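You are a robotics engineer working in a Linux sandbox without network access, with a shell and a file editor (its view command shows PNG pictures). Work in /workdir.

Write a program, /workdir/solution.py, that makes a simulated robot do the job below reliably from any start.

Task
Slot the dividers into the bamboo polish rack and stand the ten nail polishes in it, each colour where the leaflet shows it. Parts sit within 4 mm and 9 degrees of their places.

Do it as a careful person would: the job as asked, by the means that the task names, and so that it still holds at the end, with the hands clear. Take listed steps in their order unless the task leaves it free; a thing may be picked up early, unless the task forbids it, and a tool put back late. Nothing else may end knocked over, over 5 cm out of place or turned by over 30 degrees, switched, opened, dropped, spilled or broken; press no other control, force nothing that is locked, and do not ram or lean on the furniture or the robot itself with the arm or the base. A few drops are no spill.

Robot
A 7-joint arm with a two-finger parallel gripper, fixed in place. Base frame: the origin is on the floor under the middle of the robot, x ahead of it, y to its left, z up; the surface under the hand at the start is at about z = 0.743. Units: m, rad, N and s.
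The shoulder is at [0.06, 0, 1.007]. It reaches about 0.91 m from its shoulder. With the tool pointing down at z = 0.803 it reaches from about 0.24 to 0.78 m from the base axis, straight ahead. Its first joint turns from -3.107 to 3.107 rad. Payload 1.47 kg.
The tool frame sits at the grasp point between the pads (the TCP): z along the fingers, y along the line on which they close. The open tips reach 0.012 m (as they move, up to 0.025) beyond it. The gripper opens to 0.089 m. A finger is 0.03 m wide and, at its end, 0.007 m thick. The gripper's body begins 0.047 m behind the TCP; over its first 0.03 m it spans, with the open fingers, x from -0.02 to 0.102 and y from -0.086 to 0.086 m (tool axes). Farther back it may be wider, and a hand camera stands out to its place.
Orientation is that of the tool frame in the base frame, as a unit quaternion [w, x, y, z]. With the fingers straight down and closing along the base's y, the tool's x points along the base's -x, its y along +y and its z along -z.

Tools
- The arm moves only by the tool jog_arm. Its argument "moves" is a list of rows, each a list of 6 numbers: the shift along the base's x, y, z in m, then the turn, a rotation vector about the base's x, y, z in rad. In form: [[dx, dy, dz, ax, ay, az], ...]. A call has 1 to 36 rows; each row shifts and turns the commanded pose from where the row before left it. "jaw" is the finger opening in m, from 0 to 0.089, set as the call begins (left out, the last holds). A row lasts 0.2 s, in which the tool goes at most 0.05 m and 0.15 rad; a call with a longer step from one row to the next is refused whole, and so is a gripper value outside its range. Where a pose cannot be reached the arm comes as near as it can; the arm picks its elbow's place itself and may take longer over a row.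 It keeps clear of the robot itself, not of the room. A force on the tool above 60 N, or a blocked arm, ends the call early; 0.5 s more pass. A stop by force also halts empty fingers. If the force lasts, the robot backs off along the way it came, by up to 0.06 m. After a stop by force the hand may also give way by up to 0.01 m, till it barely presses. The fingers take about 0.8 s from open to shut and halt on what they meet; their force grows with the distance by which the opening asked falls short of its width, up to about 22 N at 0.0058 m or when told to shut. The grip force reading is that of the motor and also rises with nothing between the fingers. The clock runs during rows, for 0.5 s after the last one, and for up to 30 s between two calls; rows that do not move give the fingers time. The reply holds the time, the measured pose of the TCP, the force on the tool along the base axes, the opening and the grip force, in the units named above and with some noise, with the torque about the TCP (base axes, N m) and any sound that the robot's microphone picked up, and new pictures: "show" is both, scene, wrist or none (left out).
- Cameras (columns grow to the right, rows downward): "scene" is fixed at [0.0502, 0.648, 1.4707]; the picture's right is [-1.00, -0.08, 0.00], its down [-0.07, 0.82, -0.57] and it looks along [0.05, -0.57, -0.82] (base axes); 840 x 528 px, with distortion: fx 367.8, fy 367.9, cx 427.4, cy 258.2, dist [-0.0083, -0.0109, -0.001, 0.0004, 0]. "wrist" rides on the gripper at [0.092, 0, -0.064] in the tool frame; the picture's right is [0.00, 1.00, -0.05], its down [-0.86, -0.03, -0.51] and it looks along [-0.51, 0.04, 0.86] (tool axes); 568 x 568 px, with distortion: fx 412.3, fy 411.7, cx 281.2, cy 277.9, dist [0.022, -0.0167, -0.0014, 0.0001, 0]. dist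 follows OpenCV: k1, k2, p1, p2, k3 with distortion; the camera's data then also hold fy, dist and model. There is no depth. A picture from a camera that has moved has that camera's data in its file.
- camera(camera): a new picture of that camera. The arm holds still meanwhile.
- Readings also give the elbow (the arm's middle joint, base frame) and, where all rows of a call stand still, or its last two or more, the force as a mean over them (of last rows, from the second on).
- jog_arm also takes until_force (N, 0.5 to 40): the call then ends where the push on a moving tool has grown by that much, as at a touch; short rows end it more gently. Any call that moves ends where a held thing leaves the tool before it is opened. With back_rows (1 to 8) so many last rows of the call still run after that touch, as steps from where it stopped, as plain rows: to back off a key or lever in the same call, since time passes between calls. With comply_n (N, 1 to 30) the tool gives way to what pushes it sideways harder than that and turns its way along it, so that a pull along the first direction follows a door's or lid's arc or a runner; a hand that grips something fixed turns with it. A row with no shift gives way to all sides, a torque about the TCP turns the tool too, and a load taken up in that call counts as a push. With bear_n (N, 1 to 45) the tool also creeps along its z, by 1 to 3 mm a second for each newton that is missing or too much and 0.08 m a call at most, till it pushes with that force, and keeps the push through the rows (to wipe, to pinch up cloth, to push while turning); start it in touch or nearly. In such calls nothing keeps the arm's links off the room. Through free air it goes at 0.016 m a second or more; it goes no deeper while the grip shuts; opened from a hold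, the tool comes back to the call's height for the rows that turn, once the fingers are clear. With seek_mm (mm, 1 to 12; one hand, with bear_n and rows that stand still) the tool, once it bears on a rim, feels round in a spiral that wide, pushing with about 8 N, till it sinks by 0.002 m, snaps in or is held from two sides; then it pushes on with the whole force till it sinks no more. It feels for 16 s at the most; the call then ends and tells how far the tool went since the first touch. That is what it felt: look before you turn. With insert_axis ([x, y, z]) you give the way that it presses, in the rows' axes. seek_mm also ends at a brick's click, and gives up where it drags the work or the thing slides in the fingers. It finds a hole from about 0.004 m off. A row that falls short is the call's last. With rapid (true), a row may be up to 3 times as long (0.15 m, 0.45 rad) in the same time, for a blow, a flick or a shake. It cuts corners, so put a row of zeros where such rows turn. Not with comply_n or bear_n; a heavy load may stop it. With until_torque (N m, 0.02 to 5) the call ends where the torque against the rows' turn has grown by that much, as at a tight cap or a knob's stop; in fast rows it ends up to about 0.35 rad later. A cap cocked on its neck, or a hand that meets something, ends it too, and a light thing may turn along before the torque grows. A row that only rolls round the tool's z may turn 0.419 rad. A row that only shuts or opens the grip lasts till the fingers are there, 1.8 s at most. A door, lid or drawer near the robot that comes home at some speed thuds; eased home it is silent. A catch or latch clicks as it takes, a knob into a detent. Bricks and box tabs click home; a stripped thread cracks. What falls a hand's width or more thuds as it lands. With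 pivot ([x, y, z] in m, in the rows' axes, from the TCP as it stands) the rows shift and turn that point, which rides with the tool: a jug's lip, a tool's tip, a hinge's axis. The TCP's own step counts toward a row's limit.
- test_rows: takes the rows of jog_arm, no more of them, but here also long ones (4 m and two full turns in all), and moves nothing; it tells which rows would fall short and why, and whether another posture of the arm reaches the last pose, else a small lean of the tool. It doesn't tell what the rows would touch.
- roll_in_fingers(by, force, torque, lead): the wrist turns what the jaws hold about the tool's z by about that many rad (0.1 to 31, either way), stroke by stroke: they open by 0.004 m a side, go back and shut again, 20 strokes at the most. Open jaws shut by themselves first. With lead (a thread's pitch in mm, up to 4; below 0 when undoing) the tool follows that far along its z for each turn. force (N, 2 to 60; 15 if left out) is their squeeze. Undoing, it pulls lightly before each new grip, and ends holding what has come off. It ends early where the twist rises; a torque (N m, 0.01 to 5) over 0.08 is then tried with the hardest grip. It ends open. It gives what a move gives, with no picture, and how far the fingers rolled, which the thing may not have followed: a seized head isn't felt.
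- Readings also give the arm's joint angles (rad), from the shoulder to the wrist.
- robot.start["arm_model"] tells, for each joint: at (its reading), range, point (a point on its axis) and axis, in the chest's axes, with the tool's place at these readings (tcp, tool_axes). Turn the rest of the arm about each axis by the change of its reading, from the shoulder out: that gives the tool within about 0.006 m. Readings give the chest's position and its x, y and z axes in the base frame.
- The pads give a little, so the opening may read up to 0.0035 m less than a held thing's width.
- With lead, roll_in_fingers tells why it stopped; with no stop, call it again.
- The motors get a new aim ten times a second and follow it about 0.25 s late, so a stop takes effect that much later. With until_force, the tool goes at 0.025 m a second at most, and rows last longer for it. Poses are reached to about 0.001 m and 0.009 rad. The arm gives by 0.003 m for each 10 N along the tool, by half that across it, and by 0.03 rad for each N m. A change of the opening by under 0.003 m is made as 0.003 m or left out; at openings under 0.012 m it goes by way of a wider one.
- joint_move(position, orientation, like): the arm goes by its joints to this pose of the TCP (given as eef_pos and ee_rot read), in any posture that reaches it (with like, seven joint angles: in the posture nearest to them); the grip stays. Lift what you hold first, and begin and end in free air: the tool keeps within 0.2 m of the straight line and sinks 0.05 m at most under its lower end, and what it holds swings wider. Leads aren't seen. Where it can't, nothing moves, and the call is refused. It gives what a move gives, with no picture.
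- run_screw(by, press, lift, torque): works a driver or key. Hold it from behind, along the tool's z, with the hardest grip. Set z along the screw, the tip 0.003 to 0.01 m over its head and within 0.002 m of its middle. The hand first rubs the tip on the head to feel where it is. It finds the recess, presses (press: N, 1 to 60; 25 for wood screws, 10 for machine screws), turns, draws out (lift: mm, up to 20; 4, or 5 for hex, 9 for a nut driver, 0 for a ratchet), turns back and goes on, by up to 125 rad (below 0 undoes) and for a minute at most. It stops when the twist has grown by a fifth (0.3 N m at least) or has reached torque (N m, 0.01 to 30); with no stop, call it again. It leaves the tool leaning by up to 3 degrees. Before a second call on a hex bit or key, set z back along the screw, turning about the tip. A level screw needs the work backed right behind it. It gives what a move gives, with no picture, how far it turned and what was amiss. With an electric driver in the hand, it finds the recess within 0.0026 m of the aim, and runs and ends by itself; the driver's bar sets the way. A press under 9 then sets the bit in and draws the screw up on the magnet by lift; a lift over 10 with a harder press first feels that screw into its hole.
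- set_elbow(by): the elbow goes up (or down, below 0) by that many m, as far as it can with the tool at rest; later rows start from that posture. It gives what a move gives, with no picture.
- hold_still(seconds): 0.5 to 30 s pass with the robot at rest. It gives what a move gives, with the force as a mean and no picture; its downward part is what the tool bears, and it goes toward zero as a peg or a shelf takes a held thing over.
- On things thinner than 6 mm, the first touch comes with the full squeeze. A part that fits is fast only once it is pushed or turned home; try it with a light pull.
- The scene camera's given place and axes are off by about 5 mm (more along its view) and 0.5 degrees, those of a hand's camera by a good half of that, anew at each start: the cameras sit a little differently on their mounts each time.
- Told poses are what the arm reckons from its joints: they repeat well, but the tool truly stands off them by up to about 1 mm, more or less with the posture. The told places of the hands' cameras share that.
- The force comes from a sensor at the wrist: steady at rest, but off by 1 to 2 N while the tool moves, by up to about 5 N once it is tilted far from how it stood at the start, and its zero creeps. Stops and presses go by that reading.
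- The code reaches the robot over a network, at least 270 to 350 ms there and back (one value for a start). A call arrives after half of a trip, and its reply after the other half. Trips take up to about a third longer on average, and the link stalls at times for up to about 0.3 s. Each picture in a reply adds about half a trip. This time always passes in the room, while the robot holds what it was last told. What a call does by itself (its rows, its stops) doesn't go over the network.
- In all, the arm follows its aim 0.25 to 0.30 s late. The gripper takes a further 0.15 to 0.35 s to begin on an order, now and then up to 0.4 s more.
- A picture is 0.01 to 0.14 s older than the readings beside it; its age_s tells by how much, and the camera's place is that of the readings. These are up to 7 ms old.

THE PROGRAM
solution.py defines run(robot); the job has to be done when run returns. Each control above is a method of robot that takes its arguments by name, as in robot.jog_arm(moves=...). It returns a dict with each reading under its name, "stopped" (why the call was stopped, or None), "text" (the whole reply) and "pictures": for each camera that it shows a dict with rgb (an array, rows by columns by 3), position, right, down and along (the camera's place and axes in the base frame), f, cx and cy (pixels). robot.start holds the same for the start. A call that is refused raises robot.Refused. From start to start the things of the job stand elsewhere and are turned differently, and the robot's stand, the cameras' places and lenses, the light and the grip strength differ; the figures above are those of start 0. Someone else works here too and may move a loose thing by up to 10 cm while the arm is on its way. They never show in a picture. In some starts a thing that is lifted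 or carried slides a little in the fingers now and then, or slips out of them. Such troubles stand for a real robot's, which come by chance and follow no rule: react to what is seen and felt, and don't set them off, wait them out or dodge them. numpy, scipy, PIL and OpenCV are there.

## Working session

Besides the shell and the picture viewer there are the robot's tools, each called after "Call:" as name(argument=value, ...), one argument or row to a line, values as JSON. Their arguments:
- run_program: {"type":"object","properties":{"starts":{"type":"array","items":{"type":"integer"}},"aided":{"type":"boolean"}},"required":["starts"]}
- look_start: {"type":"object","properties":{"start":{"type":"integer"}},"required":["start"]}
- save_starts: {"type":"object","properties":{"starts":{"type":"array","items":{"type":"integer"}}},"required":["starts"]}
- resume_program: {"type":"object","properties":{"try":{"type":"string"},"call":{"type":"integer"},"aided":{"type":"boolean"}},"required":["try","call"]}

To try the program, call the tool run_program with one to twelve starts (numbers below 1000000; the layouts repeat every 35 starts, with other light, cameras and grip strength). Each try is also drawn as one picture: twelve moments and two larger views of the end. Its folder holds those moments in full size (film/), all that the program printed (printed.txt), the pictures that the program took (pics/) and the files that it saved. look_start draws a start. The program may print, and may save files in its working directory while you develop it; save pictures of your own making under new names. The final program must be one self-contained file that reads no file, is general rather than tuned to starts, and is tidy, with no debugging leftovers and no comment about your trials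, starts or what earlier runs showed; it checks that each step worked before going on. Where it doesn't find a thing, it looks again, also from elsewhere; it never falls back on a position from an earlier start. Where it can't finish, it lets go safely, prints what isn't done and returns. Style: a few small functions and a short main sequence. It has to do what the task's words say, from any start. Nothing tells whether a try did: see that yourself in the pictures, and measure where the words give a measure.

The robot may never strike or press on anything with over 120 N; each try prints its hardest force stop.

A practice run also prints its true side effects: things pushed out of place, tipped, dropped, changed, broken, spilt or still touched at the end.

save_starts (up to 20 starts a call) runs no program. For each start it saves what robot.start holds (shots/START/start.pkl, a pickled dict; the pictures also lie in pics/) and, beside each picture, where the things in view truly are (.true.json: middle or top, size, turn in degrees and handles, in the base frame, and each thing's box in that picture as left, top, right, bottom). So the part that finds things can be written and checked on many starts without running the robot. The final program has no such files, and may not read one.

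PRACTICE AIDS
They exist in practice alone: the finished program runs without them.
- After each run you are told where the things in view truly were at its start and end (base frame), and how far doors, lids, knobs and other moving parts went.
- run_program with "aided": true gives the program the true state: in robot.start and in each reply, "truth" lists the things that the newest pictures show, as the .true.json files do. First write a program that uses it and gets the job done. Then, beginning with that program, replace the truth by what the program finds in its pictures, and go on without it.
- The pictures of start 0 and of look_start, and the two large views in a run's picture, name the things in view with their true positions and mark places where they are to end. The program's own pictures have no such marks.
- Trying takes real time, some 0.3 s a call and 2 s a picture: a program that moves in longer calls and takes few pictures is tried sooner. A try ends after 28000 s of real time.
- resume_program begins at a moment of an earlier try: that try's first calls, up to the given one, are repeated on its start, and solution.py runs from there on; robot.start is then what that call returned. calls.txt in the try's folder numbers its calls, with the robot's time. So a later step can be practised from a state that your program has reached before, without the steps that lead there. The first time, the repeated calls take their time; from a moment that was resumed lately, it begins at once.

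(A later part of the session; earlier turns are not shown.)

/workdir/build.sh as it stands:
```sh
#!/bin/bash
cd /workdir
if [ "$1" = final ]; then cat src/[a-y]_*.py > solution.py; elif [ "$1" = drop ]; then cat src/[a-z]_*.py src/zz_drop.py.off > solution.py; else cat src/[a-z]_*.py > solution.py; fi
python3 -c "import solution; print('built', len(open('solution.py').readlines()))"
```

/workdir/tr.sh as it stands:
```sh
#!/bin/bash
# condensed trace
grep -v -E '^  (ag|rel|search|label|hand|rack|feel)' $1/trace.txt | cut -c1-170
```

```bash
cd /workdir && cat src/f_plan.py src/g_job.py
```

```text
# ---------------------------------------------------------------- choosing grips

Grip = collections.namedtuple("Grip", "tool settled width opening cost")
Grip.__doc__ = "The tool's pose in the part's frame as it takes hold, and once the part has settled between the pads."
Move = collections.namedtuple("Move", "cost grip goal")
RISKY = 20.0
NO_MOVE = Move(RISKY, None, None)


def degrees(*span):
    return np.radians(np.arange(*span))


def pads_at(point, width, depth, *angles):
    """The tool's pose with this point between its pads, `depth` inside the fingertips."""
    return tool_pose(point, *angles) @ pose(Z * (depth - fingertip(width)))


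def cap_grips(scale):
    for facing, lean, depth in itertools.product(degrees(0, 360, 15), degrees(-10, 55, 10), (0.014, 0.004)):
        tool = pads_at(Z * 0.066 * scale, CAP * scale, depth * np.cos(lean), facing, lean)
        yield Grip(tool, tool, CAP * scale, CAP * scale + 0.012, abs(lean) + 100 * (0.014 - depth))


def face_grips(scale, divider):
    """Grips on the faces, over the upper edge; the pads may meet them askew."""
    places = PITCH * np.arange(-2, 3) if divider.shape is LONG_DIVIDER else (-0.028, -0.021, 0.021, 0.028)
    leans, sides = (degrees(-20, 50, 5), degrees(-12, 13, 1.5)) if stands(divider.pose) else (degrees(-20, 30, 10), degrees(-36, 37, 6))
    for along, facing, lean, side in itertools.product(places, (0, np.pi), leans, sides):
        point = np.array([along * scale, 0, DIVIDER_TOP * scale - 0.005])
        tool, settled = (pads_at(point, THICK, 0.007 - 0.008 * abs(np.sin(lean)) - 0.003 * abs(side), facing, lean, across) for across in (side, 0))
        yield Grip(tool, settled, THICK * scale, 0.014, 1.5 * abs(lean) + 12 * abs(along) + abs(side) * (15 if stands(divider.pose) else 2))


def lying_grips(scene, part):
    """Grips from above across a part that lies, and from end to end."""
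    def hold(point, across, sides, cost, width=None):
        across = unit(across * [1, 1, 0])
        return apply(part.pose, point), heading(across) + np.pi / 2, width or np.ptp(apply(part.pose, part.shape.corners) @ across), sides, cost
    axis, middle = part.pose[:3, 2 if part.shape is BOTTLE else 0], part.shape.middle
    aside = np.cross(Z, axis)
    if part.shape is BOTTLE:
        holds = [hold(middle, axis, [0], 2.0), hold(Z * 0.024, aside, [0], 0.0), hold(Z * 0.008, aside, degrees(-10, 11, 10), 3.0)]
        holds += [hold(Z * up, aside, degrees(-36, 37, 12), cost, CAP * scene.scale) for up, cost in ((0.061, 0.5), (0.072, 4.0))]
    else:
        holds = [hold(middle + Z * 0.012 * k, axis, [0], 2.0 + abs(k)) for k in (-1, 0, 1)]
        holds += [hold(middle + X * 0.6 * k * part.shape.corners[:, 0].max(), aside, [0], abs(k)) for k in (-1, 0, 1)]
    for (point, facing, width, sides, cost), back, lean in itertools.product(holds, (0, np.pi), np.r_[degrees(-20, 40, 10), degrees(40, 61, 5)]):
        for side in sides if width < OPEN - 0.004 else []:
            tool, opening = pads_at(point, width, 0.009, facing + back, lean, side), min(OPEN, width + 0.011)
            fingers = apply(tool, np.vstack([finger_points(round(gap, 3)) for gap in (width, opening)]))
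            rise = max(0, np.max(scene.support(fingers) - fingers[:, 2]) + 0.0025)
            tool = np.linalg.inv(rigid(part.pose)) @ nudged(tool, way_out(tool) * rise / np.cos(side))
            if fingers[:, 2].min() + rise < point[2] + 0.003:
                yield Grip(tool, tool, width, opening, cost + 0.5 * abs(lean) + 4 * abs(side) + 100 * rise)


def crowding(scene, part, tool, opening):
    """How unwelcome the nearness of other things is to the hand, here and on its way out."""
    hand = np.vstack([apply(tool, hand_points(opening)), SHOULDER + wrist(tool) + circle(0.05, -0.06, 8)])
    spots = np.vstack([hand + way_out(tool) * up for up in (0, 0.02, 0.05)])
    spots, cost = spots[spots[:, 2] < scene.table + 0.3], 0.0
    for shape, place in scene.obstacles(part):
        near = spots[np.sum((spots - place[:3, 3]) ** 2, axis=1) < (1.1 * shape.radius + 0.01) ** 2]
        if len(near):
            gap = shape.distance(apply(np.linalg.inv(place), near)).min()
            cost += 3 * np.clip(1 - gap / (0.009 if shape in (BOTTLE, LEAFLET) else 0.003), 0, 1) ** 2 + RISKY * (gap < -0.001 + 0.002 * (shape is BOTTLE))
    cost += 5 * sum(np.linalg.norm((bump - tool)[:3, 3]) < 0.015 and np.linalg.norm(turn_between(bump, tool)) < 0.6 for bump in scene.bumps)
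    return cost + RISKY * (hand[:, 2].min() < scene.table + 0.001) + 30 * scene.beyond(hand[hand[:, 2] < scene.table + 0.14])


def strain(tool):
    """How unwelcome the pose is for the arm's reach and joints."""
    span = max(stretch(tool), stretch(nudged(tool, Z * 0.04)))
    if span > REACH:
        return np.inf
    *_, bend, roll = posture(tool)
    return np.inf if abs(roll) > 2.85 else 25 * max(0, span - 0.61, 0.32 - span) + 0.15 * roll ** 2 + 4 * max(0, 0.5 - bend)


def best_move(scene, part, grips, goals, goal_costs=itertools.repeat(0.0)):
    """The grip on the part and the goal for it that are easiest together."""
    start, best = rigid(part.pose), NO_MOVE
    takes = sorted(((grip.cost + strain(start @ grip.tool), grip) for grip in grips), key=lambda pair: pair[0])
    goals = [(extra, goal, rigid(goal)) for goal, extra in zip(goals, goal_costs)]
    for cost, grip in takes:
        if cost < best.cost:
            cost += crowding(scene, part, start @ grip.tool, grip.opening)
        for extra, goal, end in goals:
            tool = end @ grip.settled
            total = cost + extra + (strain(tool) if cost + extra < best.cost and tool[2, 2] < -0.45 else np.inf)
            if total < best.cost:
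                best = min(best, Move(total + crowding(scene, part, tool, grip.opening), grip, goal), key=lambda move: move.cost)
    return best


def bottle_grips(scene, bottle):
    return cap_grips(scene.scale) if stands(bottle.pose) else lying_grips(scene, bottle)


def move_to_seat(scene, part):
    """The move to the part's seat; at the limit of reach a divider may go in a little tilted."""
    seat = scene.rack @ SEATS[part.goal].pose
    if part.shape is BOTTLE:
        return best_move(scene, part, cap_grips(scene.scale), [seat @ turn for turn in turned(4, 2 * np.pi, 1)]) if stands(part.pose) else NO_MOVE
    ways = list(itertools.product(turned(2, 2 * np.pi, 1), degrees(-6, 7, 1.5)))
    return best_move(scene, part, face_grips(scene.scale, part), [seat @ turn @ pose(turn=X * tilt) for turn, tilt in ways],
                     [50 * abs(tilt) for _, tilt in ways])


def move_to_spot(scene, bottle, spots):
    return best_move(scene, bottle, bottle_grips(scene, bottle), [pose(spot) @ turn for spot in spots for turn in turned(12, 2 * np.pi, scene.scale)])


def detour(scene, part, goals, next_move):
    """The move of a lying part to that one of the goals from which the next move is easy too."""
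    now, costs = part.pose, []
    for part.pose in goals:
        move = next_move(scene, part)
        costs.append(0.7 * move.cost if move.grip else RISKY)
    part.pose = now
    return best_move(scene, part, lying_grips(scene, part), goals, costs)


def move_aside(scene, part, reserved=()):
    """The move that makes the part easier to take: a bottle to a free spot, a fallen divider to the edge of a tray."""
    if part.shape is not BOTTLE:
        return NO_MOVE if stands(part.pose) else detour(scene, part, scene.ledges(part), move_to_seat)
    spots = scene.free_spots(part, reserved)
    move = move_to_spot(scene, part, spots)
    if move.cost < 6 or stands(part.pose):
        return move
    roll = np.pi / 4 * round(heading(part.pose[2, :2]) / (np.pi / 4))
    flat = resting(BOTTLE, pose(turn=-Y * np.pi / 2) @ pose(turn=-Z * roll))
    lying = [pose(spot, Z * (azimuth(spot) + turn), scene.scale) @ flat for spot in spots for turn in np.radians([-80, -50, 50, 80])]
    return min(move, detour(scene, part, lying, functools.partial(move_to_spot, spots=spots[:2])), key=lambda way: way.cost)


def room_needed(scene, part):
    """The points near the table that the hand would fill as it brings the part to its seat, were no loose bottle about."""
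    bare, ghost, points = copy.copy(scene), copy.copy(part), apply(part.pose, part.shape.points)
    bare.things = [thing for thing in scene.things if thing not in scene.loose(BOTTLE) + [part]]
    for plan in [move_to_seat] if stands(part.pose) else [move_aside, move_to_seat]:
        _, grip, goal = plan(bare, ghost)
        if grip:
            points = np.vstack([points] + [apply(rigid(place) @ grip.tool, hand_points(grip.opening)) for place in (ghost.pose, goal)])
            ghost.pose = goal
    return points[points[:, 2] < scene.table + 0.11]


# ---------------------------------------------------------------- looking

def look_round(arm, rack):
    """Pictures of the rack from its four sides."""
    middle = rack[:3, 3] + Z * RACK_TOP
    sides = sorted(wrapped(heading(rack[:3, 0]) - azimuth(middle) + degrees(0, 360, 90)))
    return [arm.look_at(middle + 0.04 * level(azimuth(middle) + side), 0.25, np.clip(side, -2.5, 2.5)) for side in sides]


def look_over(arm, scene, shift):
    """Pictures of the whole work place, in a near and a far row."""
    turns = np.linspace(-0.8, 0.8, 6) + shift
    near = [arm.look_at(around(0.48 + shift / 4, scene.facing + turn, scene.table), 0.38, shift, 0.4) for turn in 1.1 * turns]
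    return near + [arm.look_at(around(0.72 + shift / 4, scene.facing + turn, scene.table), 0.39, shift, 0.55) for turn in turns[::-1]]


def find_rack(arm):
    """The rough pose of the rack."""
    stances = [stance for scale in (0.94, 0.98, 1.02, 1.06) for stance in turned(30, np.pi, scale)]
    first = azimuth(arm.tool[:3, 3]) / 2
    for radius, turn in itertools.product((0.58, 0.46, 0.7), sorted(degrees(-80, 81, 20), key=abs)):
        if abs(first + turn) < 1.3:
            view = arm.look_at(around(radius, first + turn, TABLE), 0.39, lean=0.5)
            for score, rack in search(RACK_SKETCH, stances, [view], sector(TABLE, 0.3, 0.85, first + turn, 0.35), (0.01, 0.01, 0, 0, 0, 0.1, 0.05), 10):
                if score > 0.6:
                    return rack
    raise Trouble("the rack is not to be seen")


def measure_rack(arm, rack):
    """The scene with the rack's exact pose and size, its label in front; this also corrects the camera's mount."""
    def model(x, view):
        return nudged(rack, x[:3], Z * x[3], 1 + x[4]), view.camera @ pose(x[5:8], x[8:])
    middle, facing = rack[:3, 3], azimuth(rack[:3, 3])
    views = [arm.look_at(middle + 0.12 * level(facing + turn), 0.39, lean=lean) for turn, lean in ((1.6, 0.5), (0, 0.75), (-1.6, 0.5))]
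    views += look_round(arm, rack)
    x = fit(RACK, views, model, [0.01] * 3 + [0.05, 0.03] + [0.003] * 3 + [0.005] * 3, (14, 12, 10, 8, 6, 4, 3, 2, 1.5, 1, 1))
    scene = Scene(model(x, views[0])[0])
    arm.mount[:] = arm.mount @ pose(x[5:8], x[8:])
    if min(agreement(RACK, scene.rack, group) for group in (views[:3], views[3:5], views[5:])) < 0.5:
        arm.mount[:] = np.eye(4)
        raise Trouble("the pictures of the rack do not agree")
    scene.rack = max((scene.rack @ turn for turn in turned(2, 2 * np.pi, 1)), key=lambda way: scene.label_signs(way, views))
    arm.safe_height = scene.table + 0.135
    return scene


def read_leaflet(arm, scene):
    views = []
    for radius, turns in ((0.88, (0.1, -0.1, -0.25)), (0.98, (-0.4, -0.15, 0.0, 0.3)), (0.78, (0.5, 0.2, -0.05, -0.55))):
        views += [arm.look_at(around(radius, scene.facing + turn, scene.table + PLAN_HEIGHT), 0.4, 2.2, 0.35) for turn in turns]
        scene.read_leaflet(views)
        if scene.wanted is not None:
            return
    raise Trouble("the leaflet cannot be read")


def watch_rack(arm, scene):
    """Pictures from all round the rack, which is searched for if it has been moved."""
    for attempt in range(3):
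        views = look_round(arm, scene.rack)
        if scene.follow_rack(views):
            return views
        scene.search_rack(views + look_over(arm, scene, 0) if attempt else views)
    raise Trouble("the rack is not where it was")


def take_stock(arm, scene):
    """See afresh what sits in the rack and where all else is."""
    scene.things = [thing for thing in scene.things if thing.seat is not None or thing.shape is LEAFLET]
    views = watch_rack(arm, scene)
    for number in range(len(SEATS)):
        scene.check_seat(number, views)
    for shift, least in ((0, 0.65), (0.16, 0.6), (-0.16, 0.56)) if scene.open_seats() else ():
        views += look_over(arm, scene, shift)
        if scene.find_parts(views, least):
            break
    scene.assign_goals()


# ---------------------------------------------------------------- handling

BESIDE = np.array([(0, 0), (0, 0), (2, 0), (-2, 0), (0, 2.5), (0, -2.5), (4, 0), (-4, 0), (1, 1), (-1, -1), (2.5, -2.5), (-2.5, 2.5)]) / 1000


def pick(arm, scene, part, grip):
    """Take the part, seeing on the way down that it is still there."""
    arm.jaw(grip.opening)
    views = []
    for height in (0.11, 0.04):
        arm.approach(rigid(part.pose) @ grip.tool, height)
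        views.append(arm.look())
        score, part.pose = relocate(part.shape, part.pose, views, scene.obstacles(part))
        if min(score, agreement(part.shape, part.pose, views[-1:], scene.obstacles(part))) < 0.4:
            raise Trouble("a part is not where it was")
    tool = rigid(part.pose) @ grip.tool
    arm.approach(tool, 0.035)
    if arm.feel(tool, 5.0) > 0.004:
        scene.bumps.append(tool)
        raise Trouble("the fingers met something")
    arm.pinch() if part.shape in DIVIDERS and grip.width > 2 * THICK else arm.jaw(0)
    if arm.gap < grip.width - 0.0025:
        let_go(arm, grip.opening)
        raise Trouble("the fingers did not close on the part")
    arm.load, arm.held = part, np.linalg.inv(grip.settled) @ pose(scale=scene.scale)
    scene.things.remove(part)
    arm.jog(nudged(tool, Z * 0.02), step=0.005)
    if arm.gap > grip.width + 0.003:
        raise Trouble("a part sits askew in the fingers")


def seen_in_hand(view, shape, held):
    """The pose of a held part in the tool's frame, after what it may have slid between the pads."""
    def slid(x):
        return pose(x[:3] + pads, Y * x[3]) @ pose(-pads) @ held @ pose(turn=Z * x[4])

    def fitted(start):
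        x = start + fit(shape, [view], lambda x, _: (view.tool @ slid(start + x), view.camera), spreads * [1, 1, 0.5, 0.3, 1], (6, 4, 3, 2, 1.5))
        return agreement(shape, view.tool @ slid(x), [view]) - 0.012 * np.linalg.norm(x / spreads) - 0.02 * start.any(), slid(x)
    shape, pads = IN_HAND[shape], Z * 0.018
    spreads = np.array([0.0007, 0.0005, 0.003, 0.01, 0.1] if shape is BOTTLE else [0.001, 0.0007, 0.002, 0.02, 0.005])
    turns = box((-0.06, 0, 0.06), (-0.15, 0, 0.15), [0]) if shape is BOTTLE else box(np.arange(-9, 10) * 0.02, [0], [0])
    starts = [np.r_[-view.tool[2, :3] * slide, turn[:2]] for slide in (0, 0.002, 0.004, 0.007, 0.011, 0.015, 0.019, 0.023) for turn in turns]
    score, place = max(map(fitted, starts), key=lambda pair: pair[0])
    return place if score > 0.35 else held


def let_go(arm, opening):
    arm.load = None
    arm.jaw(opening)
    arm.jog(nudged(arm.tool, way_out(arm.tool) * 0.03), step=0.008)
    arm.rise()


def set_aside(arm, scene, part, move):
    pick(arm, scene, part, move.grip)
    arm.approach(move.goal @ np.linalg.inv(arm.held), 0.05)
    arm.held = seen_in_hand(arm.look(), part.shape, arm.held)
    tool = move.goal @ np.linalg.inv(arm.held)
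    arm.jog(nudged(tool, Z * 0.015))
    if arm.feel(nudged(tool, -Z * 0.005), 3.0) > 0.012:
        raise Trouble("the spot for a part is not free")
    let_go(arm, move.grip.opening)
    part.pose, part.seat, part.moves = move.goal, None, part.moves + 1
    scene.things.append(part)


def line_up(arm, scene, seat, held, height):
    """Bring the load over its seat and see where both are; False if the rack had been moved."""
    arm.approach(scene.rack @ seat @ np.linalg.inv(arm.held), height)
    view = arm.look()
    arm.held = seen_in_hand(view, arm.load.shape, held)
    view.cover(arm.load.shape.solids, arm.tool @ arm.held, 8)
    if scene.follow_rack([view]):
        return True
    watch_rack(arm, scene)
    return False


def insert(arm, scene, part, move):
    """Carry the part to its seat and ease it in, trying a little beside it where it meets an edge."""
    seat, clear = np.linalg.inv(scene.rack) @ move.goal, DIVIDER_TOP * scene.scale + 0.012
    pick(arm, scene, part, move.grip)
    held = arm.held
    line_up(arm, scene, seat, held, 0.13)
    for x, y in BESIDE:
        if line_up(arm, scene, seat, held, clear):
            tool = scene.rack @ seat @ pose((x, y, 0)) @ np.linalg.inv(arm.held)
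            arm.jog(nudged(tool, Z * (clear - 0.003)))
            if arm.feel(nudged(tool, -Z * 0.002)) < 0.016:
                let_go(arm, move.grip.opening)
                part.pose, part.seat = scene.rack @ seat, part.goal
                scene.things.append(part)
                return
    raise Trouble(f"{SEATS[part.goal].name} does not go in")


def make_room(arm, scene, parts):
    """Move one of the parts to where it is easier to take, or else a bottle that is in its way."""
    def choices():
        yield from ((part, ()) for part in parts if part.moves < (1 if stands(part.pose) else 2))
        reserved = room_needed(scene, parts[0])
        gaps = {bottle: BOTTLE.distance(apply(np.linalg.inv(bottle.pose), reserved)).min() for bottle in scene.loose(BOTTLE)}
        yield from ((bottle, reserved) for bottle in sorted(gaps, key=gaps.get) if bottle is not parts[0] and gaps[bottle] < 0.02 and bottle.moves < 2)
    for thing, reserved in choices():
        move = move_aside(scene, thing, reserved)
        if move.grip:
            return set_aside(arm, scene, thing, move)
    raise Trouble(f"there is no safe grip for {SEATS[parts[0].goal].name}")


def next_step(arm, scene):
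    """Seat one part of the leaflet's first unfinished step, or prepare for that."""
    first = SEATS[scene.open_seats()[0]]
    parts = [thing for thing in scene.things if thing.goal not in (None, thing.seat) and SEATS[thing.goal].step == first.step]
    strays = [bottle for bottle in scene.all(BOTTLE) if bottle.seat not in (None, bottle.goal)]
    if not parts:
        raise Trouble(f"{first.name} is not to be seen")
    for part in [] if strays else parts:
        move = move_to_seat(scene, part)
        if move.grip:
            return insert(arm, scene, part, move)
    return make_room(arm, scene, strays or parts)


def back_off(arm):
    """Put what the hand holds back where it was taken from, or else down where it is, and lift the hand clear."""
    with contextlib.suppress(Trouble):
        if arm.load is not None:
            arm.approach(nudged(arm.load.pose @ np.linalg.inv(arm.held), Z * 0.02), 0)
    with contextlib.suppress(Trouble):
        if arm.load is not None:
            for _ in range(4):
                if arm.feel(nudged(arm.tool, -Z * 0.06)) > 0.005:
                    break
            let_go(arm, min(OPEN, arm.gap + 0.012))
    with contextlib.suppress(Trouble):
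        arm.rise(0.08)


# ---------------------------------------------------------------- the job

def assemble(arm, scene):
    """Look afresh and seat what is not seated yet; True if that look showed the job done."""
    if scene.wanted is None:
        read_leaflet(arm, scene)
    take_stock(arm, scene)
    done = not scene.open_seats()
    while scene.open_seats():
        next_step(arm, scene)
    return done


def run(robot):
    arm, scene, done, trouble, setbacks = Arm(robot), None, False, "it did not hold", collections.Counter()
    while not done and max(setbacks.values(), default=0) < 6:
        try:
            scene = scene or measure_rack(arm, find_rack(arm))
            done = assemble(arm, scene)
        except (Trouble, robot.Refused) as error:
            trouble = error
        back_off(arm)
        left = ", ".join(SEATS[k].name for k in scene.open_seats()) if scene else "everything"
        setbacks[left] += 1
    print("The dividers and the polishes sit in the rack as the leaflet shows." if done else f"Not done ({trouble}): {left or 'the last check'}")
```

```bash
cd /workdir && ./tr.sh runs/017_start253 | head -40
```

```text
24 RACK [ 644.95 -229.66  739.78] -87.21 scale 1.025 mount [ 1.28 -1.99 -8.66]
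33 STOCK
117  stock: LE_ TR BO6 BO14 BO7 BO11 BO10 LO0 TR SH1 SH2 SH3 SH4 BO8 BO13 BO9 BO12 BO5
117 INSERT goal 0 [ 0.7  -0.51] cost 7.11 w 3 lean 32>30 up 1 1
138 INSERT goal 1 [ 0.65 -0.03] cost 0.73 w 3 lean 10>10 up 1 1
160 INSERT goal 2 [0.68 0.1 ] cost 0.82 w 3 lean 10>10 up 1 1
181 INSERT goal 3 [0.63 0.09] cost 0.8 w 3 lean 10>10 up 1 1
202 INSERT goal 4 [ 0.7  -0.02] cost 0.77 w 3 lean 10>10 up 1 1
223 INSERT goal 6 [ 0.51 -0.54] cost 0.18 w 15 lean 10>10 up 1 1
244 INSERT goal 7 [ 0.59 -0.59] cost 1.12 w 15 lean 30>30 up 1 1
265 INSERT goal 8 [ 0.53 -0.09] cost 0.08 w 15 lean 0>0 up 1 1
286 INSERT goal 9 [0.48 0.  ] cost 0.1 w 15 lean 0>0 up 1 1
307 INSERT goal 5 [0.58 0.04] cost 0.09 w 15 lean 0>0 up 1 1
328 INSERT goal 14 [ 0.74 -0.46] cost 1.57 w 15 lean 30>30 up 1 1
333 TROUBLE a part is not where it was
334 STOCK
382  stock: LE_ LO0@0 SH1@1 SH2@2 SH3@3 SH4@4 BO5@5 BO6@6 BO7@7 BO8@8 BO9@9 TR TR BO14 BO13 BO10 BO11 BO12
382 INSERT goal 14 [ 0.76 -0.46] cost 1.69 w 15 lean 30>30 up 1 1
403 INSERT goal 13 [0.49 0.06] cost 0.77 w 15 lean 0>0 up 1 1
424 INSERT goal 10 [ 0.57 -0.41] cost 0.01 w 15 lean 0>0 up 1 1
445 INSERT goal 11 [ 0.54 -0.49] cost 0.9 w 15 lean 0>0 up 1 1
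466 INSERT goal 12 [ 0.58 -0.05] cost 1.18 w 15 lean 0>0 up 1 1
488 STOCK
500  stock: LE_ LO0@0 SH1@1 SH2@2 SH3@3 SH4@4 BO5@5 BO6@6 BO7@7 BO8@8 BO9@9 BO10@10 BO11@11 BO12@12 BO13@13 BO14@14
cpu 306.98
```

```bash
cd /workdir && ./build.sh final && awk 'length>120{n++} length>130{m++} length>140{k++} END{print n,m,k}' solution.py; python3 -m pyflakes solution.py 2>&1 | head; python3 - <<'E'
import re,ast,collections
s=open('solution.py').read()
t=ast.parse(s)
names=set()
for n in ast.walk(t):
    if isinstance(n,(ast.FunctionDef,ast.ClassDef)): names.add(n.name)
for n in t.body:
    if isinstance(n,ast.Assign):
        for x in ast.walk(n):
            if isinstance(x,ast.Name) and isinstance(x.ctx,ast.Store): names.add(x.id)
for n in sorted(names):
    c=len(re.findall(r'\b'+n+r'\b',s))
    if c<2: print('unused',n)
print(sorted([(n.end_lineno-n.lineno+1,n.name) for n in ast.walk(t) if isinstance(n,ast.FunctionDef)])[-10:], sum(isinstance(n,ast.FunctionDef) for n in ast.walk(t)))
E
for f in src/[a-y]_*.py; do awk -v f=$f 'length>120{print f":"NR": "length}' $f; done | wc -l
```

```text
built 1224
76 39 19
python3.13: No module named pyflakes
unused run
[(13, 'back_off'), (14, 'best_move'), (14, 'seen_in_hand'), (16, 'insert'), (16, 'measure_rack'), (17, 'swing'), (18, 'find_parts'), (21, 'lying_grips'), (24, 'pick'), (28, 'fit')] 141
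76
```

```bash
cd /workdir && cat tmp/ed.py; cat src/z_log.py; for f in src/[a-y]_*.py; do awk -v f=$f 'length>120{print f":"NR}' $f; done | tr '\n' ' '
```

```text
def edit(p,*pairs):
    s=open(p).read()
    for a,b in pairs:
        if isinstance(a,tuple):
            i=s.index(a[0]); j=s.index(a[1],i) if a[1] else len(s); s=s[:i]+b+s[j:]
        else:
            assert a in s,a; s=s.replace(a,b)
    open(p,'w').write(s)


import json as _json, time as _time, pickle as _pickle, traceback as _tb
np.set_printoptions(suppress=True, linewidth=200, precision=2)
_trace = []


def trace(*a):
    _trace.append(' '.join(str(round(x, 2)) if isinstance(x, float) else str(x) for x in a))
    if globals().get('ECHO'): print(_trace[-1])
    else: open('trace.txt', 'a').write(_trace[-1] + '\n')


class Logged:
    def __init__(self, robot):
        self._r, self.start, self.Refused, self.log, self.last = robot, robot.start, robot.Refused, [], robot.start

    def __getattr__(self, name):
        def call(**k):
            try:
                r = getattr(self._r, name)(**k)
            except self.Refused as e:
                self.log.append(dict(call=name, refused=str(e), pic=False)); trace('   REFUSED', len(self.log), name, e, np.array(k.get('like', [])))
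                raise
            self.last = {**self.last, **r}
            self.log.append(dict({a: b for a, b in r.items() if a not in ('pictures', 'text')}, call=name, args={a: b for a, b in k.items() if a != 'moves'}, rows=len(k.get('moves', [])), pic=bool(r['pictures'])))
            extra = [a for a in r if a not in self.start and a not in ('taken', "joints allow a turn about the tool's z of", 'call', 'args', 'rows', 'pic', 'truth') and 'mean' not in a and 'stopped' not in a]
            if (r['stopped'] and 'as much as was asked' not in r['stopped']) or extra: trace('   !', len(self.log), name, r['stopped'], {a: r[a] for a in extra})
            return r
        return call


def _wrap():
    g = globals()
    def hook(name, before=None, after=None, owner=None):
        f = getattr(owner, name) if owner else g[name]
        def w(*a, **k):
            if before: before(*a, **k)
            r = f(*a, **k)
            if after: after(r, *a, **k)
            return r
        setattr(owner, name, w) if owner else g.__setitem__(name, w)
    def kind(s): return [k for k, v in g.items() if v is s][0][:5]
    def desc(arm, scene, part, move):
        t, e = rigid(part.pose) @ move.grip.tool, rigid(move.goal) @ move.grip.settled
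        return 'goal', part.goal, part.pose[:2, 3], 'cost', float(move.cost), 'w %.0f lean %.0f>%.0f' % (move.grip.width * 1000, *np.degrees(np.arccos(np.clip([-t[2, 2], -e[2, 2]], -1, 1)))), 'up', int(stands(part.pose)), int(stands(move.goal))
    hook('insert', lambda *a: trace(len(LOG.log), 'INSERT', *desc(*a)))
    hook('set_aside', lambda *a: trace(len(LOG.log), 'ASIDE', *desc(*a)))
    hook('take_stock', lambda *a: trace(len(LOG.log), 'STOCK'), lambda r, arm, sc: trace(len(LOG.log), ' stock:', *['%s%s%s' % (kind(t.shape)[:2], '' if t.goal is None else t.goal, '' if t.seat is None else '@%d' % t.seat) + ('' if stands(t.pose) else '_') for t in sc.things]))
    hook('measure_rack', None, lambda sc, arm, r: trace(len(LOG.log), 'RACK', sc.rack[:3, 3] * 1000, np.degrees(heading(sc.rack[:3, 0])), 'scale %.3f' % sc.scale, 'mount', arm.mount[:3, 3] * 1000))
    hook('label_signs', None, lambda r, *a: trace('  label %.3f' % r), Scene)
    hook('__init__', lambda s, *a: trace(len(LOG.log), 'TROUBLE', *a), None, Trouble)
    hook('feel', None, lambda r, arm, *a: trace('  feel %.1f' % (r * 1000), LOG.last['ft_force']), Arm)
    hook('seen_in_hand', None, lambda r, v, sh, h: trace('  hand', apply(r - h, sh.middle) * 1000, np.degrees(turn_between(h, r))))
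    hook('move_rack', lambda sc, r: trace('  rack', (r - sc.rack)[:2, 3] * 1000) if np.linalg.norm((r - sc.rack)[:2, 3]) > .0015 else None, None, Scene)
    def ag(r, shape, *a):
        who = _tb.extract_stack(limit=3)[0].name
        if who in ('pick', 'check_seat'): trace('  ag', who, kind(shape), float(r))
    hook('agreement', None, ag)
    hook('relocate', None, lambda r, shape, p, *a: trace('  rel', kind(shape), float(r[0]), (r[1] - p)[:2, 3] * 1000))
    hook('search', None, lambda r, shape, *a, **k: trace('  search', kind(shape), *['%.0f' % (100 * s) for s, p in _distinct(r, shape)[:12]]))


def _distinct(found, shape):
    out = []
    for s, p in found:
        if all(np.linalg.norm(apply(p - q, shape.middle)) > .02 for _, q in out): out.append((s, p))
    return out


_run = run


def run(robot):
    global LOG
    LOG = Logged(robot); _wrap(); t0 = _time.process_time()
    try:
        _run(LOG)
    finally:
        trace('cpu', _time.process_time() - t0)
        if not globals().get('ECHO'):
            _json.dump(dict(start={a: b for a, b in robot.start.items() if a not in ('pictures', 'text')}, log=LOG.log), open('calls.json', 'w'))
src/a_geometry.py:108 src/b_models.py:43 src/b_models.py:58 src/b_models.py:68 src/b_models.py:77 src/b_models.py:78 src/b_models.py:91 src/c_vision.py:20 src/c_vision.py:73 src/c_vision.py:93 src/c_vision.py:94 src/c_vision.py:95 src/c_vision.py:106 src/c_vision.py:109 src/c_vision.py:171 src/c_vision.py:172 src/d_arm.py:83 src/d_arm.py:88 src/d_arm.py:129 src/d_arm.py:141 src/d_arm.py:149 src/e_scene.py:33 src/e_scene.py:100 src/e_scene.py:112 src/e_scene.py:120 src/e_scene.py:125 src/e_scene.py:131 src/e_scene.py:142 src/e_scene.py:148 src/e_scene.py:153 src/e_scene.py:162 src/e_scene.py:168 src/e_scene.py:171 src/e_scene.py:178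 src/e_scene.py:188 src/e_scene.py:190 src/e_scene.py:197 src/e_scene.py:200 src/e_scene.py:206 src/e_scene.py:218 src/f_plan.py:28 src/f_plan.py:31 src/f_plan.py:32 src/f_plan.py:39 src/f_plan.py:43 src/f_plan.py:44 src/f_plan.py:48 src/f_plan.py:67 src/f_plan.py:68 src/f_plan.py:69 src/f_plan.py:78 src/f_plan.py:93 src/f_plan.py:105 src/f_plan.py:107 src/f_plan.py:112 src/f_plan.py:135 src/f_plan.py:136 src/f_plan.py:140 src/f_plan.py:146 src/g_job.py:7 src/g_job.py:13 src/g_job.py:14 src/g_job.py:24 src/g_job.py:35 src/g_job.py:37 src/g_job.py:43 src/g_job.py:50 src/g_job.py:51 src/g_job.py:83 src/g_job.py:118 src/g_job.py:119 src/g_job.py:123 src/g_job.py:183 src/g_job.py:184 src/g_job.py:195 src/g_job.py:245 
```

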